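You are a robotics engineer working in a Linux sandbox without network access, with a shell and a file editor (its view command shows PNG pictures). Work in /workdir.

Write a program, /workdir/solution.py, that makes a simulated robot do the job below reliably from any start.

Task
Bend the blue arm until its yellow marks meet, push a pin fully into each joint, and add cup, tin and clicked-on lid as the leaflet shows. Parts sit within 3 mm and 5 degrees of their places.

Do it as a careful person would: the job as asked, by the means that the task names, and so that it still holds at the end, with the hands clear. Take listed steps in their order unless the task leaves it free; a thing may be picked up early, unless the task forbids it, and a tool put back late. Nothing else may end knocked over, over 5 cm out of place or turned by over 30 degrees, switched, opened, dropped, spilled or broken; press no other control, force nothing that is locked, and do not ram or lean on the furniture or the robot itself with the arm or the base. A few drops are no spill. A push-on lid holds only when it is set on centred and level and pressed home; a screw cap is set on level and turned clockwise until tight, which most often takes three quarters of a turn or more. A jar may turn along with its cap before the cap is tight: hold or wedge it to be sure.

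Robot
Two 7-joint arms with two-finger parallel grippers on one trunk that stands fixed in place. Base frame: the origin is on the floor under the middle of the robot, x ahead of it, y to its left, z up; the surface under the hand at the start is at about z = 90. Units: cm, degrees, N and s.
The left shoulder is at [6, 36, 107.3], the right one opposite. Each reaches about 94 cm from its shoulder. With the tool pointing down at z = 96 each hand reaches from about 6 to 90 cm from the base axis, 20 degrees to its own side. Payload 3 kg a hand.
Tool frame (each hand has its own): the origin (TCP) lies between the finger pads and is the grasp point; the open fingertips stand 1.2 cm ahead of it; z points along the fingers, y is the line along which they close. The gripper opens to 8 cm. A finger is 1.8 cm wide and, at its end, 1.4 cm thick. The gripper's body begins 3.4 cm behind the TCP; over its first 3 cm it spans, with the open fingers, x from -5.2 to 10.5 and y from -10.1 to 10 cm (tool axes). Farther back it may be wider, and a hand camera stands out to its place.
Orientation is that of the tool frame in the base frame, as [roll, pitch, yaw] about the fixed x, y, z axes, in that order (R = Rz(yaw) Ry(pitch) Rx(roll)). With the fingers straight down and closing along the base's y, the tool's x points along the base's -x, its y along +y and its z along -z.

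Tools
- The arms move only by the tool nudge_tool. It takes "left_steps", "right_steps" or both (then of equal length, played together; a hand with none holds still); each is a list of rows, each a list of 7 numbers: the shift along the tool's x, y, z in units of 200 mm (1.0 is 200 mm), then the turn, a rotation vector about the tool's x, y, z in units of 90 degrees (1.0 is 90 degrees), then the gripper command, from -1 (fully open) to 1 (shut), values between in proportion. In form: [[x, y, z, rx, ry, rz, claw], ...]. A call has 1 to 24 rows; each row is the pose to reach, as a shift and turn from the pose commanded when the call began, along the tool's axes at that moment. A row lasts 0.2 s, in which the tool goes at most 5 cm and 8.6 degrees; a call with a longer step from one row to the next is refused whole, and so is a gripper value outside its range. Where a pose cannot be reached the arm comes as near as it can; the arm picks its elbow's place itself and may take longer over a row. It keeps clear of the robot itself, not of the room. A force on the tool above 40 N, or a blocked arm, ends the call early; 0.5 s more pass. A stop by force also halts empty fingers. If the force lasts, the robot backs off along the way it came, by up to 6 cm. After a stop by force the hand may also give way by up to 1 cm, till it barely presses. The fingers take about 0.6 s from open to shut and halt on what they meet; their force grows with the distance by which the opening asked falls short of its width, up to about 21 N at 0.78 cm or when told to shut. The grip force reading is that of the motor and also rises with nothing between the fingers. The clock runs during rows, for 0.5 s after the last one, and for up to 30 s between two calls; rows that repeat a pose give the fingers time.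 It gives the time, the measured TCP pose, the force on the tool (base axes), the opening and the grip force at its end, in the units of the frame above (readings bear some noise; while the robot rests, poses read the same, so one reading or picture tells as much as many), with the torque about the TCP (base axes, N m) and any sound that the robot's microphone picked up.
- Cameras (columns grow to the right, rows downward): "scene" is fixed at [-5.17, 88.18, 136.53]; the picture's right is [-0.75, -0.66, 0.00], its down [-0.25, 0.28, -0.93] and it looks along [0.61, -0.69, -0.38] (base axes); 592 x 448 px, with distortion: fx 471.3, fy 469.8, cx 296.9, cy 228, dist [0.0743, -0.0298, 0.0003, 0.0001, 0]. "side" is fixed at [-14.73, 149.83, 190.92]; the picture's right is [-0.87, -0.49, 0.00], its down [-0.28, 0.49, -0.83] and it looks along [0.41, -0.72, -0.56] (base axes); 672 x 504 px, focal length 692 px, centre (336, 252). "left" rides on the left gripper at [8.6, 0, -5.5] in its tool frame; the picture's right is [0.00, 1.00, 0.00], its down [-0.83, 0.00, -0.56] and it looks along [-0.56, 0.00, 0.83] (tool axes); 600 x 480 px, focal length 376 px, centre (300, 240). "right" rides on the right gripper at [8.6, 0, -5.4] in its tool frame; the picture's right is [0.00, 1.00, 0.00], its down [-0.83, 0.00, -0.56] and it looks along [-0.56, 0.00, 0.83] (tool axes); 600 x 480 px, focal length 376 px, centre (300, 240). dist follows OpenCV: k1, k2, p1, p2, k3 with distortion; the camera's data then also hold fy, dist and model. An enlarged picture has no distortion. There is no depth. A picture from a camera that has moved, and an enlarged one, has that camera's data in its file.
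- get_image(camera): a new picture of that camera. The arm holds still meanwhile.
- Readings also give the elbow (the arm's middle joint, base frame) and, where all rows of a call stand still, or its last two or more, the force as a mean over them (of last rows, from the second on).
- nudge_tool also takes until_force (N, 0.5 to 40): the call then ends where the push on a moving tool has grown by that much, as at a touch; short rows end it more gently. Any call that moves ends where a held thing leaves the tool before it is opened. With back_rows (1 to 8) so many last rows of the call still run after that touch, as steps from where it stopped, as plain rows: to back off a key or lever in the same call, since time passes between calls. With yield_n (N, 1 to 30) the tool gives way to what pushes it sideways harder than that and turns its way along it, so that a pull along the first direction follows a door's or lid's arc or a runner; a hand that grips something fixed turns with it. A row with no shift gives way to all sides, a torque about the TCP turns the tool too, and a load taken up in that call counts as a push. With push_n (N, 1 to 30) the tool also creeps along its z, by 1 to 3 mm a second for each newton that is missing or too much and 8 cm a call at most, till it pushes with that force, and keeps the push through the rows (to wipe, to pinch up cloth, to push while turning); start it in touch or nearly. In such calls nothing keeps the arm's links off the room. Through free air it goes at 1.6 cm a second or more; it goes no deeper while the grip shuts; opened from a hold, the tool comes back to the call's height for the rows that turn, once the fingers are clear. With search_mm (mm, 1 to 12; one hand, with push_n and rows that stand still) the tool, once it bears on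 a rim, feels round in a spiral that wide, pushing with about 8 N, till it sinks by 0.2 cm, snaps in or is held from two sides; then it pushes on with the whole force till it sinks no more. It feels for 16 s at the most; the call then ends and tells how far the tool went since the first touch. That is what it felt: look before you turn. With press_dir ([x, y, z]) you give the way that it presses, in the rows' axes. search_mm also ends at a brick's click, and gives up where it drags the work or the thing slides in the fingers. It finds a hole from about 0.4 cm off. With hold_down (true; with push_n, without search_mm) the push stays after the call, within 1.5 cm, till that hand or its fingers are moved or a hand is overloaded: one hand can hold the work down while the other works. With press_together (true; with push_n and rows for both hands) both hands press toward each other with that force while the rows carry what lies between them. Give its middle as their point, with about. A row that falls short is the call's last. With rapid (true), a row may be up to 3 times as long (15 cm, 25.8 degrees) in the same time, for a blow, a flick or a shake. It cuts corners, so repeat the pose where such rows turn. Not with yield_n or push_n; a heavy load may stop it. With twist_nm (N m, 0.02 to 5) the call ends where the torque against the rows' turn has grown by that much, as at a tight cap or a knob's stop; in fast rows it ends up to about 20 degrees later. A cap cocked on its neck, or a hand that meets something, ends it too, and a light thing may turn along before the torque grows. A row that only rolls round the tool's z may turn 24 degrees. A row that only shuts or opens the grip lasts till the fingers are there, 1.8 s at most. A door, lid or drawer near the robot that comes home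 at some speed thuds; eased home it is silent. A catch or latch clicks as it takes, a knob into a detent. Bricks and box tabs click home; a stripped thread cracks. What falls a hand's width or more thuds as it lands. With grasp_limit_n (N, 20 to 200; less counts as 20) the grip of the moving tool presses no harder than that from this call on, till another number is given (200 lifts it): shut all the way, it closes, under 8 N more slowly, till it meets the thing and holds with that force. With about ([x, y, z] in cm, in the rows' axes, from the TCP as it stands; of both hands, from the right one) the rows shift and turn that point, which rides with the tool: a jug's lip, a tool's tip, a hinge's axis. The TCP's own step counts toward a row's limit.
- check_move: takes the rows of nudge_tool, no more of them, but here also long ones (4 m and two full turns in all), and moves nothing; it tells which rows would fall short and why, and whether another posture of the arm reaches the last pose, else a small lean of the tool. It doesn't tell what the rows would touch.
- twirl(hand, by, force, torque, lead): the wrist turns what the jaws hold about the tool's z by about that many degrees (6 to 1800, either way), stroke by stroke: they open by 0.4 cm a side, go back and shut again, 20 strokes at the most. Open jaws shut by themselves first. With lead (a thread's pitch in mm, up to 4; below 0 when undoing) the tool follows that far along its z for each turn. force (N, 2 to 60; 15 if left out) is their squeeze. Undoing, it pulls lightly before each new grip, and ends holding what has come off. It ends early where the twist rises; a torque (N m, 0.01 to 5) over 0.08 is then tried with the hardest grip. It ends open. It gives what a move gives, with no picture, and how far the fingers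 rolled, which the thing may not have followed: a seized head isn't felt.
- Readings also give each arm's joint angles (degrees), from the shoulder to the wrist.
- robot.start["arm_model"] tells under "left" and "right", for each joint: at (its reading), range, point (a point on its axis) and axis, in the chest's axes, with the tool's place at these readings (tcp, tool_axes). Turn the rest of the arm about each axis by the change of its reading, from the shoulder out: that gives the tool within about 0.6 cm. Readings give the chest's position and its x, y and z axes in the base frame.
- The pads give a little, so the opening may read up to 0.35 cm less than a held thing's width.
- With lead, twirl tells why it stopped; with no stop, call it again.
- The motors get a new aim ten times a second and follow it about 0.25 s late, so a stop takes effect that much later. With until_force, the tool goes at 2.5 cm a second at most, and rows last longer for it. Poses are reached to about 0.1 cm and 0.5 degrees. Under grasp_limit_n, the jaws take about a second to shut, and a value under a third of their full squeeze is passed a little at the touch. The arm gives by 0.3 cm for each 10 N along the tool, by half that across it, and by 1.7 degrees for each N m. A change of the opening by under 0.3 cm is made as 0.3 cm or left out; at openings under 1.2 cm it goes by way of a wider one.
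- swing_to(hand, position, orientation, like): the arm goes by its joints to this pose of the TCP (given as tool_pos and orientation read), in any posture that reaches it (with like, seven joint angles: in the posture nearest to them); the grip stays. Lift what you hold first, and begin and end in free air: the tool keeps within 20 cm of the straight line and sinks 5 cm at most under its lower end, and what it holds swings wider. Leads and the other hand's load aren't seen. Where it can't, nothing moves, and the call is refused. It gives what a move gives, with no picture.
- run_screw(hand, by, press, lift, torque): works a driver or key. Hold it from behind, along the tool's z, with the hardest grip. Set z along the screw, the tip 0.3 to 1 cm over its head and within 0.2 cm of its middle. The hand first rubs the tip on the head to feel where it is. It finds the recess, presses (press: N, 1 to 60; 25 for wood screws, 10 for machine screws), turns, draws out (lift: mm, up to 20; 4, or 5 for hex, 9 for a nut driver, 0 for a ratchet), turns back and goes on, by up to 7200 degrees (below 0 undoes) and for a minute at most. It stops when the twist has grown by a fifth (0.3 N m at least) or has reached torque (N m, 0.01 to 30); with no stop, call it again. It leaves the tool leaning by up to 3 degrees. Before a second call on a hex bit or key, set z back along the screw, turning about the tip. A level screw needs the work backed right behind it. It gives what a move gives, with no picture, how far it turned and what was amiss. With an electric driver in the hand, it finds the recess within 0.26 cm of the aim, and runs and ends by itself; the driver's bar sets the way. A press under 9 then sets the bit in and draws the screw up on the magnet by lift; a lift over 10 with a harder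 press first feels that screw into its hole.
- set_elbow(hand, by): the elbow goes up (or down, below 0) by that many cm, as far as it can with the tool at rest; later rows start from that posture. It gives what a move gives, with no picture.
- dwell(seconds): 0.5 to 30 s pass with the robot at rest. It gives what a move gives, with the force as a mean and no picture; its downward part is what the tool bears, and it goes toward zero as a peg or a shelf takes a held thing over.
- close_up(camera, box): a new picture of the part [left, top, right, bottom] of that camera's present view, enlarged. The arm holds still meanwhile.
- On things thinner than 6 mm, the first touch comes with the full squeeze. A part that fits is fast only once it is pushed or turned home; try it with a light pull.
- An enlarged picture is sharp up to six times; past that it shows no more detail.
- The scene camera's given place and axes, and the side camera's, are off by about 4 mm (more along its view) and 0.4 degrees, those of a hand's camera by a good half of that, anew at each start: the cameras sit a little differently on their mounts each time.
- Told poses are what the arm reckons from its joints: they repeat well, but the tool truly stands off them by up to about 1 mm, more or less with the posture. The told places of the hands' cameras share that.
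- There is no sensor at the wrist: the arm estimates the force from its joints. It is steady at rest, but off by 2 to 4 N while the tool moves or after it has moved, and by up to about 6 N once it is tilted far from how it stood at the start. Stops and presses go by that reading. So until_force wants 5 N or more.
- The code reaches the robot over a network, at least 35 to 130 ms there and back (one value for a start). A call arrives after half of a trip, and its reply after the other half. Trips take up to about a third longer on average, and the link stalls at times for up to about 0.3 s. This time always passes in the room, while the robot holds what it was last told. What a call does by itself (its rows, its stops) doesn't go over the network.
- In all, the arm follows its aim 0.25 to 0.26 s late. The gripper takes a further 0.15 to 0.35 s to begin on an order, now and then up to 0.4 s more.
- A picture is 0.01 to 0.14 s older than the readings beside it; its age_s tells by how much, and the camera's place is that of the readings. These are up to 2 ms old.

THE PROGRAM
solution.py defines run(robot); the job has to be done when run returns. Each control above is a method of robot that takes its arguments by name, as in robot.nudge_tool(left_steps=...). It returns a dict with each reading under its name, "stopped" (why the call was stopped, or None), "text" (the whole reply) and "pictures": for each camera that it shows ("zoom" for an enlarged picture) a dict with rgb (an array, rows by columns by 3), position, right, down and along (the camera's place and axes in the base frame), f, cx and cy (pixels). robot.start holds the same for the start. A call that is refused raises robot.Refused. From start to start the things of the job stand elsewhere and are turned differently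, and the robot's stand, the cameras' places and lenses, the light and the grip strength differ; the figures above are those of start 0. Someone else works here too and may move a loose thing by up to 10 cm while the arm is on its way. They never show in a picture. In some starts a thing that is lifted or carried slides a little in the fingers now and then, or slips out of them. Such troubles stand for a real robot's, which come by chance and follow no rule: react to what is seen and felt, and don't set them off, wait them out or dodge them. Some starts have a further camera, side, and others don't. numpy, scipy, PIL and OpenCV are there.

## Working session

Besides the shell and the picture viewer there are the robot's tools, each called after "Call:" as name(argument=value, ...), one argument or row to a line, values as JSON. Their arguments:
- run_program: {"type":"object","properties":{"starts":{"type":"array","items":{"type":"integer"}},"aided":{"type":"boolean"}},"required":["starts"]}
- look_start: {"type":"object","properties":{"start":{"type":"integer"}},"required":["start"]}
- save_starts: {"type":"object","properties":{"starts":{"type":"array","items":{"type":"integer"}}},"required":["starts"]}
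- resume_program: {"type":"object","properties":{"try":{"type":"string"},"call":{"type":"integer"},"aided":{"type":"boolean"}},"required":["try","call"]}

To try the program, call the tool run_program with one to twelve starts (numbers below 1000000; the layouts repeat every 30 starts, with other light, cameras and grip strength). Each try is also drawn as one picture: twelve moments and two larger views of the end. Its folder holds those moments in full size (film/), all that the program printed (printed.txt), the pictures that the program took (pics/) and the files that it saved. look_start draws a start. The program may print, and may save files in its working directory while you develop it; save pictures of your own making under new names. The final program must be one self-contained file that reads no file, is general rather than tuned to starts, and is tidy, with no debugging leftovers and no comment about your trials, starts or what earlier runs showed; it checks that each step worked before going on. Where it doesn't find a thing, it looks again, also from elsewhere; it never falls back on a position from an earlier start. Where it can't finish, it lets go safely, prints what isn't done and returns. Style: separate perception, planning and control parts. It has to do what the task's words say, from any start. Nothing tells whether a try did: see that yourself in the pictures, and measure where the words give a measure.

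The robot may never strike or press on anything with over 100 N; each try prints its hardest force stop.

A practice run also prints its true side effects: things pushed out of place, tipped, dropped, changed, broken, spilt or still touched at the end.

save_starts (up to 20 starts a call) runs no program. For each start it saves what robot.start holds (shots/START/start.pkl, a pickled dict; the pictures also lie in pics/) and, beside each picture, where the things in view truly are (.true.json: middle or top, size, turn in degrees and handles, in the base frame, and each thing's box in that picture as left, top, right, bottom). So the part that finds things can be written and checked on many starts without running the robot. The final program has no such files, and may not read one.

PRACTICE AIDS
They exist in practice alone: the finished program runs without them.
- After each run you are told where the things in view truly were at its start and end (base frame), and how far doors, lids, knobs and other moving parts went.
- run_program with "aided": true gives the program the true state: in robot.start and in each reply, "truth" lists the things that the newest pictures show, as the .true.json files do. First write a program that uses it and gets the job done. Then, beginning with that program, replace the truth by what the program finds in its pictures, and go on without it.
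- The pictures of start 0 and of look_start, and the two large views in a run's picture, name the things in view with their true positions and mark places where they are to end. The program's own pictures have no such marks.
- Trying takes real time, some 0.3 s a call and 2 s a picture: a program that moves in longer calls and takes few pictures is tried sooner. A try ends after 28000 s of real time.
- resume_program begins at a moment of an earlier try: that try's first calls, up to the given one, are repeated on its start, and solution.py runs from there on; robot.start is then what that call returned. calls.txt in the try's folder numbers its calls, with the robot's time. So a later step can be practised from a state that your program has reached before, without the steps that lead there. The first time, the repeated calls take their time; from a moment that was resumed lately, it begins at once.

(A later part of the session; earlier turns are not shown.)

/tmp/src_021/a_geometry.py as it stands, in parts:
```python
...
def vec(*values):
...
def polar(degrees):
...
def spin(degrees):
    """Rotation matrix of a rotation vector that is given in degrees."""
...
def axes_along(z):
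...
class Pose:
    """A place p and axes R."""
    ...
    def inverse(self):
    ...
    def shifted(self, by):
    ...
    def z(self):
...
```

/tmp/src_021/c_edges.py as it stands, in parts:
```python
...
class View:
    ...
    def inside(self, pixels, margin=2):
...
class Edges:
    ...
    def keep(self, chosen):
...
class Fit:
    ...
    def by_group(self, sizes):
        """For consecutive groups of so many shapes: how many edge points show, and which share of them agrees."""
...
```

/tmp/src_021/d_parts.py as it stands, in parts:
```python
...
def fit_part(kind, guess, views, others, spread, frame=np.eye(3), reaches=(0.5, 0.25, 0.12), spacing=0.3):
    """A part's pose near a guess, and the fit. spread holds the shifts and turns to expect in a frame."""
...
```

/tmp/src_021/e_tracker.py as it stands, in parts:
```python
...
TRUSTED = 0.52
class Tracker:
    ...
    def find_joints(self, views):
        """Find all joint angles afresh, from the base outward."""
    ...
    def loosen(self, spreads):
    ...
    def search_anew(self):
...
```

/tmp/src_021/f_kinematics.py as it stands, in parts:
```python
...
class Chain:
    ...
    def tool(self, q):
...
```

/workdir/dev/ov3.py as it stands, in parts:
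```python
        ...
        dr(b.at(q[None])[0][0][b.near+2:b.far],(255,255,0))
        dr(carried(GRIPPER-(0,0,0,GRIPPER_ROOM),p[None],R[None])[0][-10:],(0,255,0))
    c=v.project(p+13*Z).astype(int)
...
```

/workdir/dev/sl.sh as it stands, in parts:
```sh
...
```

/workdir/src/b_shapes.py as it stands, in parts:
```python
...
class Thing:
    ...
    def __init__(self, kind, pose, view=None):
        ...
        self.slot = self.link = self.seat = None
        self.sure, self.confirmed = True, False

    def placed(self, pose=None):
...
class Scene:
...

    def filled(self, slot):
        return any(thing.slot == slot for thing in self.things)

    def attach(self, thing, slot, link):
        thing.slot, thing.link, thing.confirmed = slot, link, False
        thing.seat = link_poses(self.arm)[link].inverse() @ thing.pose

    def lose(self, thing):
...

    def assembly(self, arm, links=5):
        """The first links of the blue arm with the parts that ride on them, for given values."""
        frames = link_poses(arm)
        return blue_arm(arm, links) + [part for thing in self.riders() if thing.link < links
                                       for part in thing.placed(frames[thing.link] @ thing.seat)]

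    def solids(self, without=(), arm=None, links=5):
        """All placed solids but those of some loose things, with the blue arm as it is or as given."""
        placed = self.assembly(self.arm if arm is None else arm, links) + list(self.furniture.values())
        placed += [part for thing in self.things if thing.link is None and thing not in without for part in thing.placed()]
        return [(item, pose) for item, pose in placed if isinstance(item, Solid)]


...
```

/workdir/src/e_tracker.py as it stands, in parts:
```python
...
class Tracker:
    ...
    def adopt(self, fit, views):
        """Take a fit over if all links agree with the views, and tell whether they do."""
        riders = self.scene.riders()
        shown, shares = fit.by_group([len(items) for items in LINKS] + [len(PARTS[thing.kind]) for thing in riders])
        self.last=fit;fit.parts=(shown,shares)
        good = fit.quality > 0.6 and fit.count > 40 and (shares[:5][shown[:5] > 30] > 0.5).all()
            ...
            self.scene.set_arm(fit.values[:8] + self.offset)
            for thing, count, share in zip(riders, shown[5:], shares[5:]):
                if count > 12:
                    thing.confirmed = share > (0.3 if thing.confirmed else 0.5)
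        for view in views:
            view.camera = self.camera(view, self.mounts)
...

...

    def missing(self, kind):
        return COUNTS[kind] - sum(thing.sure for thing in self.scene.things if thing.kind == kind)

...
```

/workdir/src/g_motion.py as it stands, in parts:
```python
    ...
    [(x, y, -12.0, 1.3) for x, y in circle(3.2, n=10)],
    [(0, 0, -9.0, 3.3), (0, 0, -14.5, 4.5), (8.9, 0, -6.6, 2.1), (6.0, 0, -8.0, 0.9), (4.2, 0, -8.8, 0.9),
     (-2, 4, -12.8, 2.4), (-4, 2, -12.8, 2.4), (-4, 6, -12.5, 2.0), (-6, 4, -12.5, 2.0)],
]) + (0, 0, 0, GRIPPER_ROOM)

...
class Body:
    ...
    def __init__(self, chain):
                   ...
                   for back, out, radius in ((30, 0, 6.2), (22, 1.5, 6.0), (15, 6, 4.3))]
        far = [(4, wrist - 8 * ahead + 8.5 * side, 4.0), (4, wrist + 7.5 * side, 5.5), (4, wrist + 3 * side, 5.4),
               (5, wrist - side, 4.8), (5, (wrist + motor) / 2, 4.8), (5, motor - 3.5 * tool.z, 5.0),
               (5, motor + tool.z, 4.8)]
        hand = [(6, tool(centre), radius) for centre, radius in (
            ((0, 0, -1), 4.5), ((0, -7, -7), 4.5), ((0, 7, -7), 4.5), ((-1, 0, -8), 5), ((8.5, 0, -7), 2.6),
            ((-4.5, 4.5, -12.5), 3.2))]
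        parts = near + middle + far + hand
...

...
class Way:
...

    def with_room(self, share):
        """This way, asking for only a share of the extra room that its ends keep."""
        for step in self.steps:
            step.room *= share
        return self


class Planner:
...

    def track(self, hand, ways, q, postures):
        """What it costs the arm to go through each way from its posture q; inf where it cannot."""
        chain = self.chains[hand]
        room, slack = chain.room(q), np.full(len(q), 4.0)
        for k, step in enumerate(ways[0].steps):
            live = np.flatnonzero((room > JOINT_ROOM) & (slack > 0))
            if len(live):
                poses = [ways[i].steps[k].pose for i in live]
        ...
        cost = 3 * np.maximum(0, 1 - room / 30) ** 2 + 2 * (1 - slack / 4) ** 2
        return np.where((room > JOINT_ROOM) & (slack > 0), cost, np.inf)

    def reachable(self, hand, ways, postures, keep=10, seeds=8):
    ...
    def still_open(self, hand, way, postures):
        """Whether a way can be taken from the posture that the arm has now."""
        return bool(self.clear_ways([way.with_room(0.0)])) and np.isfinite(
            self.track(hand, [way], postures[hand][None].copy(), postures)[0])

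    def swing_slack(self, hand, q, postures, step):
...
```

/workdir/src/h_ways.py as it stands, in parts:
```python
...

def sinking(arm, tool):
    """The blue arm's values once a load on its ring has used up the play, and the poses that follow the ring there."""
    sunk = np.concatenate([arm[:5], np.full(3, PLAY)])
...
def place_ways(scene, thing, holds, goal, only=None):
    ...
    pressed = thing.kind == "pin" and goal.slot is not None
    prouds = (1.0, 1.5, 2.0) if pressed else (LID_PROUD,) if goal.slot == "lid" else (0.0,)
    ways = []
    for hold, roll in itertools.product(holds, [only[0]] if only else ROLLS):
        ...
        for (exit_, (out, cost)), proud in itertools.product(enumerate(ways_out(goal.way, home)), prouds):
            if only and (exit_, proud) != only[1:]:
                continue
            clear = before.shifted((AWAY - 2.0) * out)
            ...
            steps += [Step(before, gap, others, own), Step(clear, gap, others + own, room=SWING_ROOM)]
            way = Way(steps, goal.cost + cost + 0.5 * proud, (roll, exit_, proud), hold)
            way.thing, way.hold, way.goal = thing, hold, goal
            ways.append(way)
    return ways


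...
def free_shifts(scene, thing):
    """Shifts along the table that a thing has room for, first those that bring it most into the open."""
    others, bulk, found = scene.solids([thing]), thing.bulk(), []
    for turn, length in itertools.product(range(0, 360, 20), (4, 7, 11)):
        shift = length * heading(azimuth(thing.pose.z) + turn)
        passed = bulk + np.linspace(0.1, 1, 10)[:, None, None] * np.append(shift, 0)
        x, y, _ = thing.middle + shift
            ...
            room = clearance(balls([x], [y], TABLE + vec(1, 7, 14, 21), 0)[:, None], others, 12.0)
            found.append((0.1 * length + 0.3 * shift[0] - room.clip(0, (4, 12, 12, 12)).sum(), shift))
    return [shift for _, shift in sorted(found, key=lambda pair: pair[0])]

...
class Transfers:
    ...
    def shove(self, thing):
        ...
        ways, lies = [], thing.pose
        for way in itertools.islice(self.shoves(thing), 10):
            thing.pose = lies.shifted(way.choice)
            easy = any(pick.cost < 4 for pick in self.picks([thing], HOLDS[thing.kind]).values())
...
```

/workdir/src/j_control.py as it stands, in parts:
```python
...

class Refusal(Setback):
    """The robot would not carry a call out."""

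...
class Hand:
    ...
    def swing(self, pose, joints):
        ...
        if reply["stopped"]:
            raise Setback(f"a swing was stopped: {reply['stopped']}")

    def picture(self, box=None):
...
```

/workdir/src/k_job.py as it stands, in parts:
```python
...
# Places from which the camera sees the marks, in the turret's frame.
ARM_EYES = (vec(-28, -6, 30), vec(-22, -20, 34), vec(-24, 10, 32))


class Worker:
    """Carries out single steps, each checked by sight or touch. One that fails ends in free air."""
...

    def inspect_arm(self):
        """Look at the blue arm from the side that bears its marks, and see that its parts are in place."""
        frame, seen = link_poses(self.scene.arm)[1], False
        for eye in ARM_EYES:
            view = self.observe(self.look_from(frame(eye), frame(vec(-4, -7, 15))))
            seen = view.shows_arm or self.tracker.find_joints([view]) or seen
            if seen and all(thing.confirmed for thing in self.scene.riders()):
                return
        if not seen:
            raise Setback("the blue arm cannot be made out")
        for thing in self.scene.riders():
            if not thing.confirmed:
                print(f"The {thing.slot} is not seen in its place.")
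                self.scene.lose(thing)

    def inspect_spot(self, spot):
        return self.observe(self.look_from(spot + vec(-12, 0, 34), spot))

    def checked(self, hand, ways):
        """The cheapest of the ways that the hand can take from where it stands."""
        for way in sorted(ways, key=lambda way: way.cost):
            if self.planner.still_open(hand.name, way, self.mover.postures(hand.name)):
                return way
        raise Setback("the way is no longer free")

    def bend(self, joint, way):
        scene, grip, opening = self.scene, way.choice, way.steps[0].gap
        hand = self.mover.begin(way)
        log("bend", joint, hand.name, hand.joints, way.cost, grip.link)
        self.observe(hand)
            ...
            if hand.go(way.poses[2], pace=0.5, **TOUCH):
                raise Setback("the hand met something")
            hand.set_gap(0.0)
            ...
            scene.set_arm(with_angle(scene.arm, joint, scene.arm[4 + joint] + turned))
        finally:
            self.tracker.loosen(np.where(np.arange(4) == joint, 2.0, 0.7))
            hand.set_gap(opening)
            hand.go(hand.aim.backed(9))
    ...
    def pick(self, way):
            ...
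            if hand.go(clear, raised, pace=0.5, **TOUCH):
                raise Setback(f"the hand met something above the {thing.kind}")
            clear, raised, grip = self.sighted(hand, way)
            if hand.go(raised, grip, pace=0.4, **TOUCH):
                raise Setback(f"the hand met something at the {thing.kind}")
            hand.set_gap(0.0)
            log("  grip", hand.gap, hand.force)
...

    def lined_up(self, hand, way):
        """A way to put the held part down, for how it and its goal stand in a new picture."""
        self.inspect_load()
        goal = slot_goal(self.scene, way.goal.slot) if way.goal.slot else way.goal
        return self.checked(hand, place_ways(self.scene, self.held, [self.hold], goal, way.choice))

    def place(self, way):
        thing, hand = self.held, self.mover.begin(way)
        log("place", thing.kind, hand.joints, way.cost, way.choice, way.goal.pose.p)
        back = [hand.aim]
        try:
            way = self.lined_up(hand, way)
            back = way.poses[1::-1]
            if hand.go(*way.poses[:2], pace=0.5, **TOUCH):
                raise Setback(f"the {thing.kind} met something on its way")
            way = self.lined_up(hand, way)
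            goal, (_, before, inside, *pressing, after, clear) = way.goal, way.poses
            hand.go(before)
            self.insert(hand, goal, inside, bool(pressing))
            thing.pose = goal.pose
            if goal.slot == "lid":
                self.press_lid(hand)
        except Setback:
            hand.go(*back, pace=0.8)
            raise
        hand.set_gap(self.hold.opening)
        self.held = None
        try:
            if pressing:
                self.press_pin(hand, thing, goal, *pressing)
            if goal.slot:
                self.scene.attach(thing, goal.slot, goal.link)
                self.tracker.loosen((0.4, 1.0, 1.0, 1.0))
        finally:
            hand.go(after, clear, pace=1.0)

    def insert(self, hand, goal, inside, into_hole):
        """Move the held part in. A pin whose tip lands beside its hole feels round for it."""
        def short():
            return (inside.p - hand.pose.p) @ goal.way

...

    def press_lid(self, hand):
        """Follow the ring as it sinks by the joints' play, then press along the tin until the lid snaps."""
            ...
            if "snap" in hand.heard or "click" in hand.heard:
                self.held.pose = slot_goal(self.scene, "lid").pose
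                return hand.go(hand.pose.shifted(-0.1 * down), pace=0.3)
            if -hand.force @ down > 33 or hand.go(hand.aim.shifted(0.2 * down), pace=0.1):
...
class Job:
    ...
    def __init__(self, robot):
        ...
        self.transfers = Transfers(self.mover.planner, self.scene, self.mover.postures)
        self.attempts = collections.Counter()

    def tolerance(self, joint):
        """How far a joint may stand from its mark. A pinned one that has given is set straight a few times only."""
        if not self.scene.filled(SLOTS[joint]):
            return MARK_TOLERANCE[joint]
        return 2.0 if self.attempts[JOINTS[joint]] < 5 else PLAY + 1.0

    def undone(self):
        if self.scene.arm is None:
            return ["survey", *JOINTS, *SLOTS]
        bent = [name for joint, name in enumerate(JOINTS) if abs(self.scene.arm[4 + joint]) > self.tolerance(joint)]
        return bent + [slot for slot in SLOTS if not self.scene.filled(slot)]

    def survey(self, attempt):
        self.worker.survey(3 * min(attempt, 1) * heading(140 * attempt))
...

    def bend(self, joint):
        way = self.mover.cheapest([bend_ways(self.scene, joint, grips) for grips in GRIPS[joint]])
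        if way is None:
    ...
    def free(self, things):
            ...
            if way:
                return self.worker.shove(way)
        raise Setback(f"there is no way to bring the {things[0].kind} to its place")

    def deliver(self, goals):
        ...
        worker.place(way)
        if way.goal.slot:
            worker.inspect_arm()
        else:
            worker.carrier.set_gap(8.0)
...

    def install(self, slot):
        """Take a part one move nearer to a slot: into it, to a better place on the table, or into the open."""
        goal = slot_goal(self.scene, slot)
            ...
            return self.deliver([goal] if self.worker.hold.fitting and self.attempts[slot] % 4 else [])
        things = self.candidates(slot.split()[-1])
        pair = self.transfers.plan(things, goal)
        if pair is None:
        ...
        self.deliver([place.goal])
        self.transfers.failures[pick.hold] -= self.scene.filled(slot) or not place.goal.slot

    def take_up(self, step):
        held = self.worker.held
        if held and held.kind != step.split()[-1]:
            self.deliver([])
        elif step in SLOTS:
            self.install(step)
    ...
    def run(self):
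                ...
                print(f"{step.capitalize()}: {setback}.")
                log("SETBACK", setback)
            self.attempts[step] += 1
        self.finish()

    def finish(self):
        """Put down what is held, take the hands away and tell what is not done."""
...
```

View /tmp/m.png

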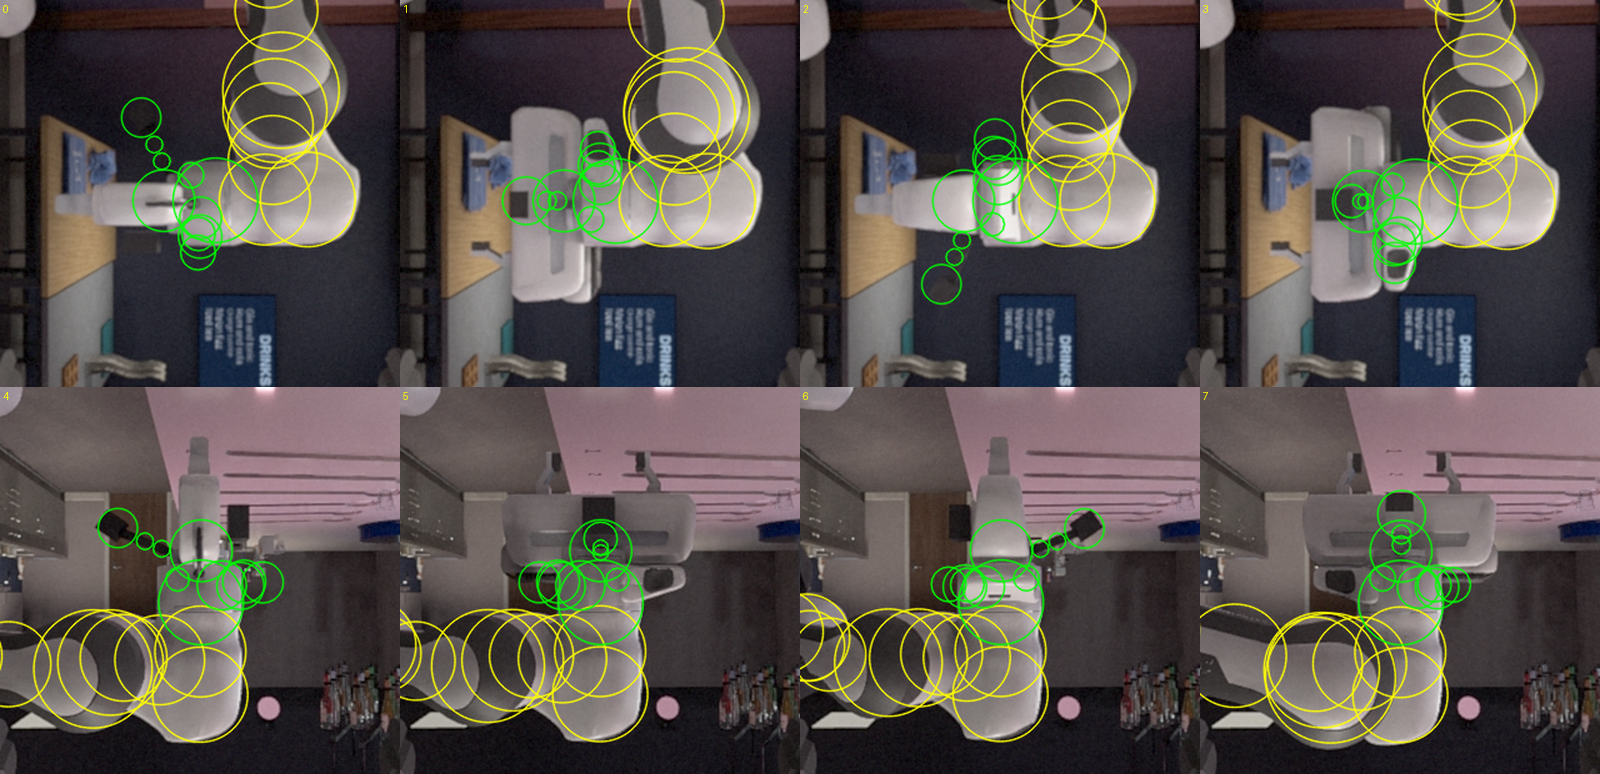

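```bash
cd /workdir && python3 - <<'E'
p='src/g_motion.py';s=open(p).read()
s=s.replace('''    [(0, 0, -9.0, 3.3), (0, 0, -14.5, 4.5), (8.9, 0, -6.6, 2.1), (6.0, 0, -8.0, 0.9), (4.2, 0, -8.8, 0.9),
     (-2, 4, -12.8, 2.4), (-4, 2, -12.8, 2.4), (-4, 6, -12.5, 2.0), (-6, 4, -12.5, 2.0)],
''','''    balls((-1.0, 1.0), (-7.4, -4.6, 4.6, 7.4), (-12.5,), 2.0), balls((0,), (-9.2, 9.2), (-11.3,), 1.4),
    [(0, 0, -9.0, 3.3), (0, 0, -14.5, 4.5), (8.9, 0, -6.6, 2.1), (6.0, 0, -8.0, 0.9), (4.2, 0, -8.8, 0.9)],
''')
s=s.replace("(4, wrist + 7.5 * side, 5.5)","(4, wrist + 8 * side, 5.8)").replace("(5, (wrist + motor) / 2, 4.8)","(5, (wrist + motor) / 2 - tool.z, 5.4)")
s=s.replace('''            ((0, 0, -1), 4.5), ((0, -7, -7), 4.5), ((0, 7, -7), 4.5), ((-1, 0, -8), 5), ((8.5, 0, -7), 2.6),
            ((-4.5, 4.5, -12.5), 3.2))]''','''            ((0, 0, -1), 4.5), ((0, -7, -7), 4.5), ((0, 7, -7), 4.5), ((-1, 0, -8), 5), ((8.5, 0, -7), 2.6),
            ((0, -6.5, -12), 3.2), ((0, 6.5, -12), 3.2))]''')
open(p,'w').write(s)
E
cd dev; sed -i 's/\[0\]\[-10:\]/[0][-15:]/' ov3.py; python3 ov3.py 1; python3 tq.py
```

```text
left 0
left 90
left 180
left -90
right 0
right 90
right 180
right -90
elbow of blue [ 64.4         -7.31434244 116.47477455]
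0 [  2.  65.  57.  49. -49.  64.  86.] slack [-1.7] [20. 13. 20. 19. 12.  6. -0.  4.  7.  4.  4.  4.] top in forearm: back -5.9 side -14.1 third -1.4
4 [  1.  67.  56.  52. -50.  60.  87.] slack [-2.3] [19. 13. 19. 17. 12.  6. -1.  3.  6.  3.  3.  4.] top in forearm: back -5.6 side -14.2 third 3.1
7.5 [  0.  69.  55.  54. -51.  57.  88.] slack [-3.4] [18. 13. 17. 15. 11.  5. -2.  2.  5.  4.  3.  4.] top in forearm: back -4.7 side -14.3 third 7.0
10 [  1.  71.  54.  54. -52.  54.  88.] slack [-4.2] [17. 12. 16. 13. 11.  4. -3.  1.  4.  3.  3.  4.] top in forearm: back -3.9 side -14.3 third 9.6
0 [ 11.  60.  33.  44. -19.  64.  61.] slack [-1.5] [19. 14. 20. 17. 11.  6. -0.  4.  8.  5.  6.  6.] top in forearm: back -3.6 side -15.0 third -4.3
4 [ 10.  61.  33.  49. -19.  59.  61.] slack [-2.2] [19. 14. 20. 17. 11.  5. -1.  3.  7.  4.  5.  6.] top in forearm: back -3.1 side -15.7 third -0.0
7.5 [  9.  63.  32.  51. -20.  55.  61.] slack [-3.4] [18. 13. 19. 16. 10.  4. -2.  2.  5.  5.  5.  6.] top in forearm: back -2.1 side -16.2 third 3.5
10 [  9.  64.  32.  52. -20.  53.  61.] slack [-4.2] [17. 13. 17. 15.  9.  3. -3.  1.  4.  4.  5.  6.] top in forearm: back -1.1 side -16.6 third 5.9
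0 [  14.   36.    5.   75.   40.   72. -191.] slack [4.8] [20. 20. 20. 20. 20. 17. 12. 14. 17. 16. 13. 13.] top in forearm: back -7.0 side -15.1 third -18.6
4 [  14.   38.    5.   77.   41.   69. -194.] slack [4.8] [20. 20. 20. 20. 19. 15. 10. 13. 16. 15. 11. 11.] top in forearm: back -5.7 side -17.2 third -15.9
7.5 [  14.   40.    5.   79.   41.   66. -196.] slack [4.8] [20. 20. 20. 20. 18. 14.  9. 12. 15. 13. 10.  9.] top in forearm: back -4.2 side -19.0 third -13.7
10 [  14.   42.    6.   79.   42.   64. -198.] slack [4.8] [20. 20. 20. 20. 17. 13.  8. 11. 12. 12.  9.  8.] top in forearm: back -2.9 side -20.3 third -12.3
```

View /tmp/m.png

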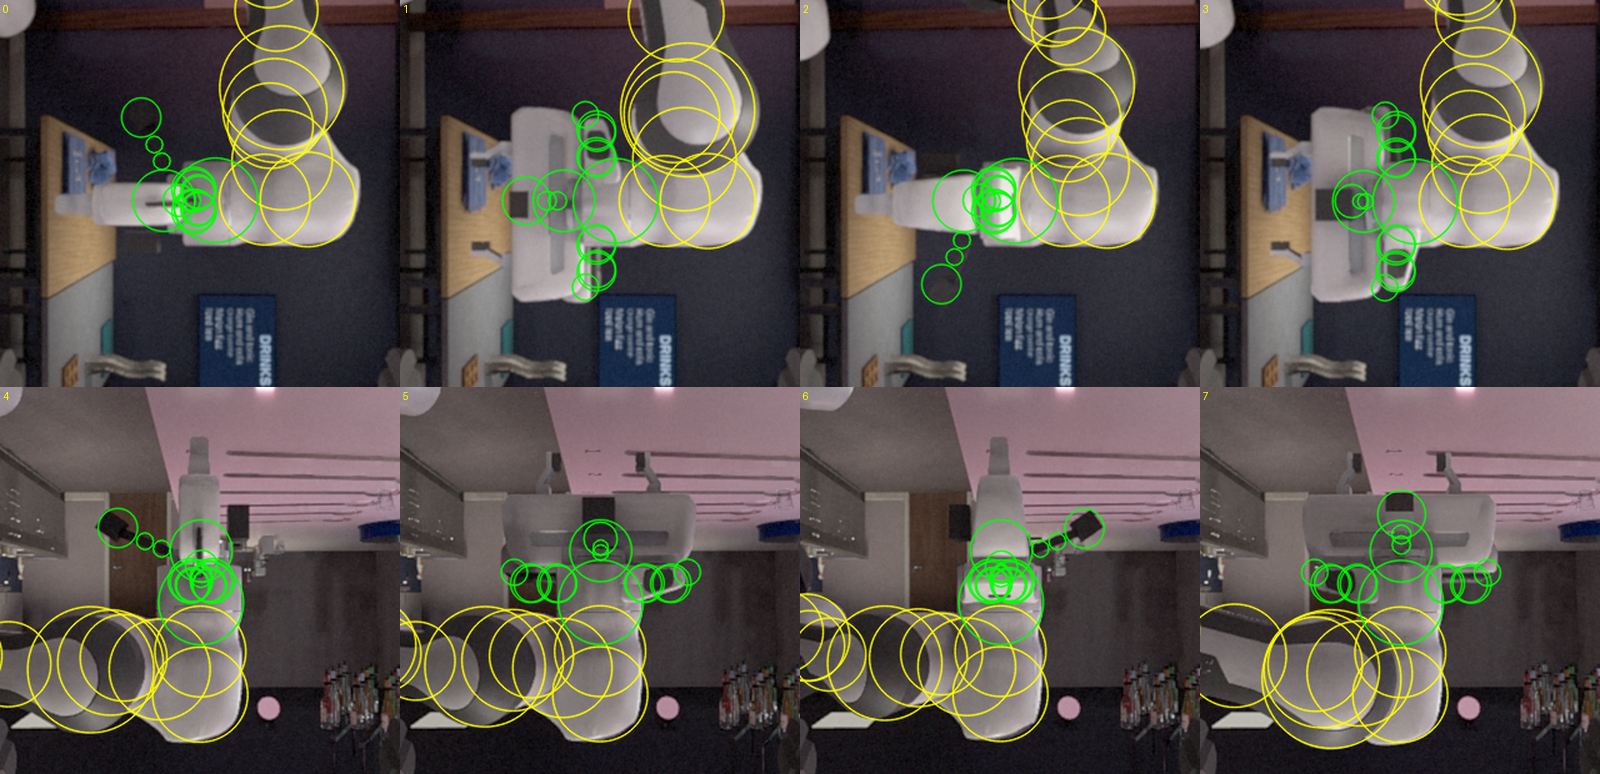

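```bash
cd /workdir && sh dev/sl.sh runs/023_start0 runs/023_start5 runs/023_start7 | cut -c1-420; grep -B8 "no longer free" runs/023_start[057]/log.txt | grep -v "from\|look" | cut -c1-260
```

```text
== runs/023_start0
bend 0 left bend 1 left bend 2 right bend 3 right
pick pin [49.19 -5.71 90.80] right 3.06 [-0.97 -0.00 0.26] 1.60 (0 0) place pin 2.21 (210 1 1.00) [55.69 23.25 95.93] in True 2.51 felt 0.93 [-0.16 0.33 0.93] [-3.00 0.50 0.20] SETBACK the pin did not go in place pin 1.95 (210 1 1.00) [55.57 23.12 95.96] SETBACK the way is no longer free place pin 2.85 (195 1 2.00) [55.59 23.14 95.95] in False -0.02 pressed False 0.05
pick pin [49.32 54.14 90.80] left 1.12 [1.00 0.00 0.00] 1.60 (0 0) SETBACK the way is no longer free
pick pin [49.18 54.15 90.80] left 1.18 [-1.00 -0.00 -0.00] 1.60 (0 0) place pin 3.84 (300 0 1.00) [55.47 18.84 102.40] in False -0.01 pressed True 0.06
pick pin [64.12 45.80 90.80] left 1.42 [-0.00 -1.00 -0.00] 5.40 (15 0) place pin 3.59 (345 0 0.00) [34.73 15.81 90.80] in False 0.01
pick pin [34.65 15.72 90.80] right 0.83 [-1.00 -0.00 -0.00] 1.60 (0 0) place pin 1.52 (15 0 1.00) [55.51 13.37 118.29] in True 2.60 felt -1.01 [1.01 0.06 0.10] [-2.40 -2.40 1.00] pressed True 0.03
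shove pin [59.38 31.92 90.80] left 3.89 [4.53 5.34 0.00] 8.00 [-0.15 -0.15 -0.98] shoved False [4.92 5.77 0.02] [0.50 -1.90 -1.80]
pick pin [64.17 36.37 90.80] left 3.97 [1.00 0.00 0.00] 0.60 (0 0) place pin 4.71 (0 0 0.00) [37.27 4.23 90.80] SETBACK the way is no longer free SETBACK there is no way to put the pin down SETBACK there is no way to put the pin down SETBACK there is no way to put the pin down SETBACK there is no way to put the pin down SETBACK there is no way to put the pin down SETBACK there is no way to put the pin down SETBACK th
== runs/023_start5
bend 0 right bend 1 left bend 2 right bend 3 right
pick pin [71.74 19.01 90.80] left 0.72 [0.97 0.00 -0.26] 1.60 (0 0) place pin 5.40 (0 0 0.00) [37.80 -18.00 90.80] in False 0.00
pick pin [37.75 -17.71 90.80] right 1.07 [-0.97 -0.00 0.26] 1.60 (0 0) place pin 1.85 (225 1 1.00) [55.76 3.26 95.98] in False 0.00 pressed True 0.14
pick pin [72.86 11.26 90.80] left 2.31 [0.97 0.00 0.26] 1.60 (0 0) place pin 2.67 (330 0 1.50) [55.56 -1.16 102.39] in True 2.05 felt -0.27 [0.27 0.08 0.20] [-2.90 0.10 1.40] pressed True 0.05
pick pin [53.00 9.24 90.80] right 4.08 [1.00 0.00 0.00] 1.60 (0 0) SETBACK the way is no longer free
pick pin [43.19 -5.63 90.80] right 1.25 [0.00 1.00 0.00] 5.40 (0 0) SETBACK there is no way to put the pin down SETBACK there is no way to put the pin down SETBACK there is no way to put the pin down SETBACK there is no way to put the pin down SETBACK there is no way to put the pin down SETBACK there is no way to put the pin down SETBACK there is no way to put the pin down SETBACK there is no way to put the pin down 
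== runs/023_start7
bend 0 left bend 1 left bend 2 right bend 3 right
pick pin [40.35 30.45 90.80] right 0.86 [-0.97 -0.00 0.26] 1.60 (0 0) place pin 1.94 (225 1 1.00) [60.64 8.16 95.93] in False 0.03 pressed True 0.07
pick pin [46.21 4.53 90.80] right 1.12 [-0.97 -0.00 0.26] 1.60 (0 0) place pin 1.78 (330 0 1.50) [60.48 3.85 102.34] in False 0.00 pressed True 0.22
pick pin [61.91 40.25 90.80] left 2.68 [1.00 0.00 0.00] 1.60 (0 0) place pin 1.76 (0 0 1.00) [60.50 -1.72 118.24] in False -0.04 pressed True -0.09
pick pin [63.71 16.18 90.80] left 3.65 [-0.00 -1.00 -0.00] 5.40 (0 0) SETBACK there is no way to put the pin down SETBACK there is no way to put the pin down SETBACK there is no way to put the pin down SETBACK there is no way to put the pin down SETBACK there is no way to put the pin down SETBACK there is no way to put the pin down SETBACK there is no way to put the pin down SETBACK there is no way to put the pin dow
runs/023_start0/log.txt-  felt 0.93 [-0.16 0.33 0.93] [-3.00 0.50 0.20]
runs/023_start0/log.txt-  HEARD (heard: click)
runs/023_start0/log.txt-SETBACK the pin did not go in
runs/023_start0/log.txt-place pin [75 54 -12 59 -69 90 -67] 1.95 (210 1 1.00) [55.57 23.12 95.96]
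runs/023_start0/log.txt-  held 0.90 65 ([0.10 0.06 0.82] [-0.98 -0.00 0.19]) true ([-1.61 -0.01 1.23] 63.00 4 model mid [-1.70 0.04 1.10])
runs/023_start0/log.txt-  held 0.90 75 ([0.11 0.06 0.84] [-0.99 -0.01 0.11]) true ([-1.54 -0.01 1.21] 63.00 3 model mid [-1.67 0.06 1.16])
runs/023_start0/log.txt:SETBACK the way is no longer free
--
runs/023_start0/log.txt-pick pin [49.32 54.14 90.80] left [48 -25 -68 137 -28 57 -48] 1.12 [1.00 0.00 0.00] 1.60 (0 0)
runs/023_start0/log.txt-  seen True [49.22 54.13 90.80] [-0.65 0.76 0.00]
runs/023_start0/log.txt-  seen True [49.18 54.12 90.80] [-0.70 0.71 0.00]
runs/023_start0/log.txt:SETBACK the way is no longer free
--
runs/023_start0/log.txt-  seen True [64.19 36.22 90.80] [-0.63 0.78 0.00]
runs/023_start0/log.txt-  grip 0.52 [0.10 -2.50 -2.80]
runs/023_start0/log.txt-  held 0.98 44 ([-2.88 -0.04 0.68] [1.00 -0.00 0.02]) true ([-1.09 -0.03 0.67] 39.00 90 model mid [-1.10 0.00 0.63])
runs/023_start0/log.txt-place pin [19 -18 27 148 10 50 -8] 4.71 (0 0 0.00) [37.27 4.23 90.80]
runs/023_start0/log.txt-  held 0.88 29 ([-2.64 -0.05 1.12] [0.97 -0.00 -0.23]) true ([-1.00 0.02 0.94] 47.00 100 model mid [-1.08 -0.05 0.71])
runs/023_start0/log.txt:SETBACK the way is no longer free
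--
runs/023_start5/log.txt-pick pin [53.00 9.24 90.80] right [-78 -52 102 95 52 78 -63] 4.08 [1.00 0.00 0.00] 1.60 (0 0)
runs/023_start5/log.txt-  seen True [52.90 9.40 90.80] [-0.23 -0.97 0.00]
runs/023_start5/log.txt-  seen True [52.90 9.48 90.80] [-0.29 -0.96 0.00]
runs/023_start5/log.txt:SETBACK the way is no longer free
```

```bash
cd /workdir && python3 - <<'E'
import re
def edit(p, pairs):
    s=open(p).read()
    for a,b in pairs:
        assert s.count(a)==1,(p,a,s.count(a))
        s=s.replace(a,b)
    open(p,'w').write(s)

edit('src/g_motion.py',[
('''    def with_room(self, share):
        """This way, asking for only a share of the extra room that its ends keep."""
        for step in self.steps:
            step.room *= share
        return self
''','''    def with_room(self, share, leeway=0.0):
        """This way, asking for only a share of the extra room that its ends keep, less some leeway."""
        for step in self.steps:
            step.room = share * step.room - leeway
        return self
'''),
('''    def track(self, hand, ways, q, postures):
        """What it costs the arm to go through each way from its posture q; inf where it cannot."""
        chain = self.chains[hand]
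        room, slack = chain.room(q), np.full(len(q), 4.0)
        for k, step in enumerate(ways[0].steps):
            live = np.flatnonzero((room > JOINT_ROOM) & (slack > 0))
''','''    def track(self, hand, ways, q, postures, least_room=JOINT_ROOM, least_slack=0.0):
        """What it costs the arm to go through each way from its posture q; inf where it cannot."""
        chain = self.chains[hand]
        room, slack = chain.room(q), np.full(len(q), 4.0)
        for k, step in enumerate(ways[0].steps):
            live = np.flatnonzero((room > least_room) & (slack > least_slack))
'''),
('''        return np.where((room > JOINT_ROOM) & (slack > 0), cost, np.inf)
''','''        return np.where((room > least_room) & (slack > least_slack), cost, np.inf)
'''),
('''        """Whether a way can be taken from the posture that the arm has now."""
        return bool(self.clear_ways([way.with_room(0.0)])) and np.isfinite(
            self.track(hand, [way], postures[hand][None].copy(), postures)[0])
''','''        """Whether a way can be taken from the posture that the arm has now, with less to spare than was planned."""
        log("   open", bool(self.clear_ways([copy.copy(way.with_room(0.0, 0.0))])), self.track(hand, [way], postures[hand][None].copy(), postures)[0])
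        return bool(self.clear_ways([way.with_room(0.0, 0.08)])) and np.isfinite(
            self.track(hand, [way], postures[hand][None].copy(), postures, JOINT_ROOM / 3, -ARM_ROOM / 3)[0])
'''),
])

edit('src/b_shapes.py',[
('''        self.sure, self.confirmed = True, False
''','''        self.sure = True
'''),
('''    def filled(self, slot):
        return any(thing.slot == slot for thing in self.things)

    def attach(self, thing, slot, link):
        thing.slot, thing.link, thing.confirmed = slot, link, False
        thing.seat = link_poses(self.arm)[link].inverse() @ thing.pose
''','''    def filler(self, slot):
        return next((thing for thing in self.things if thing.slot == slot), None)

    def attach(self, thing, pose, slot, link):
        thing.pose, thing.slot, thing.link = pose, slot, link
        thing.seat = link_poses(self.arm)[link].inverse() @ pose
'''),
('''    def assembly(self, arm, links=5):
        """The first links of the blue arm with the parts that ride on them, for given values."""
        frames = link_poses(arm)
        return blue_arm(arm, links) + [part for thing in self.riders() if thing.link < links
''','''    def assembly(self, arm, links=5, without=()):
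        """The first links of the blue arm with the parts that ride on them, for given values."""
        frames = link_poses(arm)
        return blue_arm(arm, links) + [part for thing in self.riders() if thing.link < links and thing not in without
'''),
('''        """All placed solids but those of some loose things, with the blue arm as it is or as given."""
        placed = self.assembly(self.arm if arm is None else arm, links) + list(self.furniture.values())
        placed += [part for thing in self.things if thing.link is None and thing not in without for part in thing.placed()]
''','''        """All placed solids but those of some things, with the blue arm as it is or as given."""
        placed = self.assembly(self.arm if arm is None else arm, links, without) + list(self.furniture.values())
        placed += [part for thing in self.things if thing.link is None and thing not in without
                   for part in thing.placed()]
'''),
])

edit('src/e_tracker.py',[
('''        riders = self.scene.riders()
        shown, shares = fit.by_group([len(items) for items in LINKS] + [len(PARTS[thing.kind]) for thing in riders])
''','''        sizes = [len(items) for items in LINKS] + [len(PARTS[thing.kind]) for thing in self.scene.riders()]
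        shown, shares = fit.by_group(sizes)
'''),
('''            for thing, count, share in zip(riders, shown[5:], shares[5:]):
                if count > 12:
                    thing.confirmed = share > (0.3 if thing.confirmed else 0.5)
''',''),
('''    def missing(self, kind):
''','''    def proud(self, thing, seat, way, view):
        """How far a part that was put in along a way stands out of its seat; None where the view does not show it."""
        others = self.scene.solids([thing])
        spread = (0.05, 0.05, 0.4, 1, 1, 1)
        fits = [fit_part(thing.kind, seat.shifted(-out * way), [view], others, spread, axes_along(way), spacing=0.2)
                for out in (np.arange(0, SHAFT - 0.5, 0.6) if thing.kind == "pin" else (0.0,))]
        pose, fit = max(fits, key=lambda pair: pair[1].count * pair[1].quality)
        self.last=fit
        return (seat.p - pose.p) @ way if fit.quality > TRUSTED and fit.count > 15 else None

    def missing(self, kind):
'''),
])

edit('src/h_ways.py',[
('''def sinking(arm, tool):
''','''def standing_proud(scene, slot):
    """How far the part in a slot stands out of its seat; inf where there is none."""
    thing, goal = scene.filler(slot), slot_goal(scene, slot)
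    return (goal.pose.p - thing.pose.p) @ goal.way if thing else np.inf


def sinking(arm, tool):
'''),
('''    prouds = (1.0, 1.5, 2.0) if pressed else (LID_PROUD,) if goal.slot == "lid" else (0.0,)
''','''    prouds = (1.0, 1.5, 2.0) if pressed else {"lid": (LID_PROUD,), None: (0.0, 0.25, 0.6, 1.5)}.get(goal.slot, (0.0,))
'''),
('''            if only and (exit_, proud) != only[1:]:
''','''            if only and exit_ != only[1]:
'''),
('''            way = Way(steps, goal.cost + cost + 0.5 * proud, (roll, exit_, proud), hold)
            way.thing, way.hold, way.goal = thing, hold, goal
            ways.append(way)
    return ways
''','''            way = Way(steps, goal.cost + cost + (0.5 if pressed else 2.0) * proud, (roll, exit_, proud), hold)
            way.thing, way.hold, way.goal = thing, hold, goal
            ways.append(way)
    return ways


def press_ways(scene, goal):
    """Ways for the shut fingers to a pin that stands proud in its hole, and on until it is home."""
    pin = scene.filler(goal.slot)
    others, own = scene.solids([pin]), pin.solids(pin.pose)
    ways = []
    for lean, roll in itertools.product((-90, -60, -30, 0, 30, 45), ROLLS):
        press = pressing_pose(goal.pose @ Pose(R=spin(Z * roll) @ spin(Y * lean)), goal)
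        behind = press.shifted(-(standing_proud(scene, goal.slot) + 1.0) * goal.way)
        for out, cost in ways_out(goal.way, press):
            steps = [Step(behind.shifted((AWAY - 2.0) * out), 0.0, others + own, room=SWING_ROOM),
                     Step(behind, 0.0, others + own), Step(press, 0.0, others)]
            ways.append(Way(steps, cost + abs(lean) / 120, (lean, roll)))
    return ways
'''),
('''    """Shifts along the table that a thing has room for, first those that bring it most into the open."""
''','''    """Shifts along the table that a thing has room for, first those that bring it most into the open.

    A lying thing that is pushed aslant rolls off to the side.
    """
'''),
('''    for turn, length in itertools.product(range(0, 360, 20), (4, 7, 11)):
''','''    for turn, length in itertools.product(range(0, 360, 18), (4, 7, 11)):
'''),
('''            found.append((0.1 * length + 0.3 * shift[0] - room.clip(0, (4, 12, 12, 12)).sum(), shift))
''','''            aslant = abs(polar(2 * turn)[1]) * (1 - thing.pose.z[2] ** 2)
            found.append((0.1 * length + 0.3 * shift[0] + 4 * aslant - room.clip(0, (4, 12, 12, 12)).sum(), shift))
'''),
('''        for way in itertools.islice(self.shoves(thing), 10):
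''','''        for way in itertools.islice(self.shoves(thing), self.failures[thing], self.failures[thing] + 10):
'''),
])

edit('src/j_control.py',[
('''class Refusal(Setback):
''','''class Contact(Setback):
    """The arm met something where it should not have."""


class Refusal(Setback):
'''),
('''            raise Setback(f"a swing was stopped: {reply['stopped']}")
''','''            raise Contact(f"a swing was stopped: {reply['stopped']}")
'''),
])
E
python3 - <<'E'
s=open('/workdir/src/k_job.py').read()
def rep(a,b):
    global s
    assert s.count(a)==1,(a,s.count(a))
    s=s.replace(a,b)
rep(s[s.index('    def inspect_arm(self):'):s.index('    def inspect_spot(')],'''    def inspect_arm(self):
        """Look at the blue arm from the side that bears its marks, and measure how its parts sit.

        Tells which of them are not to be seen there.
        """
        frame, seen, unseen = link_poses(self.scene.arm)[1], False, self.scene.riders()
        for eye in ARM_EYES:
            view = self.observe(self.look_from(frame(eye), frame(vec(-4, -7, 15))))
            if view.shows_arm or self.tracker.find_joints([view]):
                seen, unseen = True, [thing for thing in unseen if not self.inspect_rider(thing, view)]
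                if not unseen:
                    break
        if not seen:
            raise Setback("the blue arm cannot be made out")
        return unseen

    def inspect_rider(self, thing, view):
        """Whether a view shows a part in its slot. A pin may stand proud there."""
        goal = slot_goal(self.scene, thing.slot)
        proud = self.tracker.proud(thing, goal.pose, goal.way, view)
        log("  rider", thing.slot, proud, self.tracker.last.quality, self.tracker.last.count)
        if proud is None or (thing.kind != "pin" and proud > 2 * SEATED):
            return False
        thing.sure = True
        if thing.kind == "pin":
            self.scene.attach(thing, goal.pose.shifted(-max(0.0, proud) * goal.way), goal.slot, goal.link)
        return True

''')
rep('''ARM_EYES = (vec(-28, -6, 30), vec(-22, -20, 34), vec(-24, 10, 32))
''','''ARM_EYES = (vec(-28, -6, 30), vec(-22, -20, 34), vec(-24, 10, 32))
# How far a part may be seen to stand out of its seat.
SEATED = 0.22
''')
rep('raise Setback("the hand met something")','raise Contact("the hand met something")')
rep('raise Setback(f"the hand met something above the {thing.kind}")','raise Contact(f"the hand met something above the {thing.kind}")')
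rep('''                raise Setback(f"the hand met something at the {thing.kind}")
            hand.set_gap(0.0)''','''                raise Contact(f"the hand met something at the {thing.kind}")
            hand.set_gap(0.0)''')
rep('''            raise Setback(f"the hand met something at the {thing.kind}")
        stopped''','''            raise Contact(f"the hand met something at the {thing.kind}")
        stopped''')
rep(s[s.index('    def lined_up('):s.index('    def press_lid(')],'''    def lined_up(self, hand, way):
        """A way to put the held part down, for how it and its slot stand in a new picture."""
        self.inspect_load()
        hold, goal = (self.hold, slot_goal(self.scene, way.goal.slot)) if way.goal.slot else (way.hold, way.goal)
        return self.checked(hand, place_ways(self.scene, self.held, [hold], goal, way.choice))

    def place(self, way):
        thing, hand = self.held, self.mover.begin(way)
        log("place", thing.kind, hand.joints, way.cost, way.choice, way.goal.pose.p)
        back = [hand.aim]
        try:
            way = self.lined_up(hand, way)
            back = way.poses[1::-1]
            if hand.go(*way.poses[:2], pace=0.5, **TOUCH):
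                raise Contact(f"the {thing.kind} met something on its way")
            way = self.lined_up(hand, way)
            goal, (_, before, inside, *pressing, after, clear) = way.goal, way.poses
            hand.go(before)
            short = self.insert(hand, goal, inside, bool(pressing))
            if goal.slot == "lid":
                self.press_lid(hand)
        except Setback:
            hand.go(*back, pace=0.8)
            raise
        hand.set_gap(self.hold.opening)
        self.held, thing.pose = None, goal.pose
        if goal.slot:
            self.scene.attach(thing, slot_goal(self.scene, goal.slot).pose, goal.slot, goal.link)
            self.tracker.loosen((0.4, 1.0, 1.0, 1.0))
        if pressing:
            self.press_pin(hand, goal, pressing[0].shifted(-max(0.0, short) * goal.way), pressing[1])
        hand.go(after, clear, pace=1.0)

    def insert(self, hand, goal, inside, into_hole):
        """Move the held part in, and tell how far short it stopped. A pin that lands beside its hole feels for it."""
        def short():
            return (inside.p - hand.pose.p) @ goal.way

        def depth():
            return (hand.pose(self.hold.seat(PIN_TIP * Z)) - goal.pose(HEAD_HALF * Z)) @ goal.way

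        stopped = hand.go(inside, pace=0.2, until_force=9.0)
        log("  in", stopped, short(), hand.force, goal.pose.p)
        if into_hole and short() > 0.35 and abs(depth()) < 0.7:
            hand.feel_in(goal.way)
            log("  felt", short(), hand.pose.p - inside.p, hand.force)
            hand.go(hand.aim.shifted(min(0.0, short()) * goal.way), pace=0.3)
        arrived = depth() > 1.3 if into_hole else short() < (0.35 if goal.slot else 1.5)
        if not arrived or not self.hold.fits(hand.gap):
            self.tracker.loosen((0.4, 0.7, 0.7, 0.7))
            hand.go(hand.aim.shifted((short() - goal.run + (goal.pose.p - inside(self.hold.seat.p)) @ goal.way) * goal.way), pace=0.3)
            raise Setback(f"the {self.held.kind} did not go in")
        return short()

    def press_pin(self, hand, goal, behind, home):
        """Push a pin home with the shut fingers, and harder if it stops short of its seat."""
        hand.go(behind, pace=0.5)
        hand.set_gap(0.0)
        for force in (12.0, 25.0):
            stopped = hand.go(home.shifted((0.5 + 0.035 * force) * goal.way), pace=0.15, until_force=force)
            short = (home.p - hand.pose.p) @ goal.way
            log("  pressed", stopped, short, hand.force)
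            if short < 0.4:
                break
        self.scene.attach(self.scene.filler(goal.slot), goal.pose.shifted(-short * (short >= 0.4) * goal.way), goal.slot, goal.link)
        hand.go(behind, pace=1.0)

    def press_again(self, goal, way):
        hand = self.mover.begin(way)
        log("repress", goal.slot, hand.name, way.choice, standing_proud(self.scene, goal.slot))
        self.observe(hand)
        goal = slot_goal(self.scene, goal.slot)
        clear, behind, home = self.checked(hand, press_ways(self.scene, goal, way.choice)).poses
        hand.set_gap(0.0)
        try:
            if hand.go(clear, behind, pace=0.5, **TOUCH):
                raise Contact("the hand met something on its way")
            self.press_pin(hand, goal, behind, home)
        finally:
            hand.go(clear, pace=1.0)

''')
rep('''                self.held.pose = slot_goal(self.scene, "lid").pose
''','')
rep(s[s.index('    def tolerance(self, joint):'):s.index('    def survey(self, attempt):')],'''    def tolerance(self, joint):
        """How far a joint may stand from its mark. A pinned one that has given is set straight a few times only."""
        if standing_proud(self.scene, SLOTS[joint]) > 1.0:
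            return MARK_TOLERANCE[joint]
        return 2.0 if self.attempts[JOINTS[joint]] < 5 else PLAY + 1.0

    def undone(self):
        if self.scene.arm is None:
            return ["survey", *JOINTS, *SLOTS]
        bent = [name for joint, name in enumerate(JOINTS) if abs(self.scene.arm[4 + joint]) > self.tolerance(joint)]
        return bent + [slot for slot in SLOTS if standing_proud(self.scene, slot) > SEATED]

''')
rep('''    def bend(self, joint):
''','''    def check_arm(self):
        """Look the blue arm over. A part that is not seen on it is searched for on the table."""
        for thing in self.worker.inspect_arm():
            if thing.sure:
                thing.sure = False
                self.tracker.search_anew()
                self.search(thing.kind, 10)

    def bend(self, joint):
''')
rep('''        finally:
            self.worker.inspect_arm()
''','''        finally:
            self.check_arm()
''')
rep('''            if way:
                return self.worker.shove(way)
''','''            if way:
                self.transfers.failures[thing] += 1
                self.worker.shove(way)
                self.transfers.failures[thing] = 0
                return
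''')
rep('''        if way.goal.slot:
            worker.inspect_arm()
''','''        if way.goal.slot:
            self.check_arm()
''')
rep('''    def install(self, slot):
''','''    def press(self, goal):
        way = self.mover.cheapest([press_ways(self.scene, goal)])
        if way is None:
            raise Setback("there is no way to press it home")
        self.worker.press_again(goal, way)
        self.check_arm()

    def install(self, slot):
''')
rep('''        things = self.candidates(slot.split()[-1])
''','''        if self.scene.filler(slot):
            return self.press(goal)
        things = self.candidates(slot.split()[-1])
''')
rep("self.scene.filled(slot) or not place.goal.slot","bool(self.scene.filler(slot)) or not place.goal.slot")
rep('''        if held and held.kind != step.split()[-1]:
            self.deliver([])
''','''        if held and (held.kind != step.split()[-1] or self.scene.filler(step)):
            self.deliver([])
        elif self.jolted and not held:
            self.jolted = False
            self.check_arm()
''')
rep('''                log("SETBACK", setback)
''','''                log("SETBACK", setback)
                if isinstance(setback, Contact) and self.scene.arm is not None:
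                    self.jolted = True
                    self.tracker.loosen((0.7, 2.0, 2.0, 2.0))
''')
rep('''        self.attempts = collections.Counter()
''','''        self.attempts, self.jolted = collections.Counter(), False
''')
open('/workdir/src/k_job.py','w').write(s)
s=open('/workdir/src/h_ways.py').read()
rep('def press_ways(scene, goal):','def press_ways(scene, goal, only=None):')
rep('for lean, roll in itertools.product((-90, -60, -30, 0, 30, 45), ROLLS):','for lean, roll in [only] if only else itertools.product((-90, -60, -30, 0, 30, 45), ROLLS):')
open('/workdir/src/h_ways.py','w').write(s)
E
grep -n "filled\|confirmed\|attach(" /workdir/src/*.py /workdir/dev/*.py
```

```text
/workdir/src/b_shapes.py:171:    def attach(self, thing, pose, slot, link):
/workdir/src/k_job.py:84:            self.scene.attach(thing, goal.pose.shifted(-max(0.0, proud) * goal.way), goal.slot, goal.link)
/workdir/src/k_job.py:222:            self.scene.attach(thing, slot_goal(self.scene, goal.slot).pose, goal.slot, goal.link)
/workdir/src/k_job.py:259:        self.scene.attach(self.scene.filler(goal.slot), goal.pose.shifted(-short * (short >= 0.4) * goal.way), goal.slot, goal.link)
/workdir/dev/c16.py:6:    for j in range(4): g=pin_goal(sc,j);t=Thing('pin',g.pose);sc.things.append(t);sc.attach(t,g.link)
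/workdir/dev/c16.py:7:    for k,f in (('tin',tin_goal),('lid',lid_goal))[:1+lid]: g=f(sc);t=Thing(k,g.pose);sc.things.append(t);sc.attach(t,g.link)
/workdir/dev/t2.py:10:    th=sc.loose('pin')[0];g=pin_goal(sc,j);th.pose=g.pose;sc.attach(th,g.link)
/workdir/dev/t2.py:11:th=sc.loose('tin')[0];th.pose=tin_goal(sc).pose;sc.attach(th,4)
/workdir/dev/tb.py:16:        t.pose=g.pose;sc.attach(t,slot,g.link)
/workdir/dev/tc.py:10:        t=sc.loose(slot.split()[-1])[0];g=slot_goal(sc,slot);t.pose=g.pose;sc.attach(t,slot,g.link)
/workdir/dev/tplan.py:31:                sc.attach(th,'lid',4);sc.set_arm(np.r_[sc.arm[:5],4,4,4])
/workdir/dev/tplan.py:38:            if pair[1].goal.link is not None: sc.attach(th,pair[1].goal.slot,pair[1].goal.link);break
```

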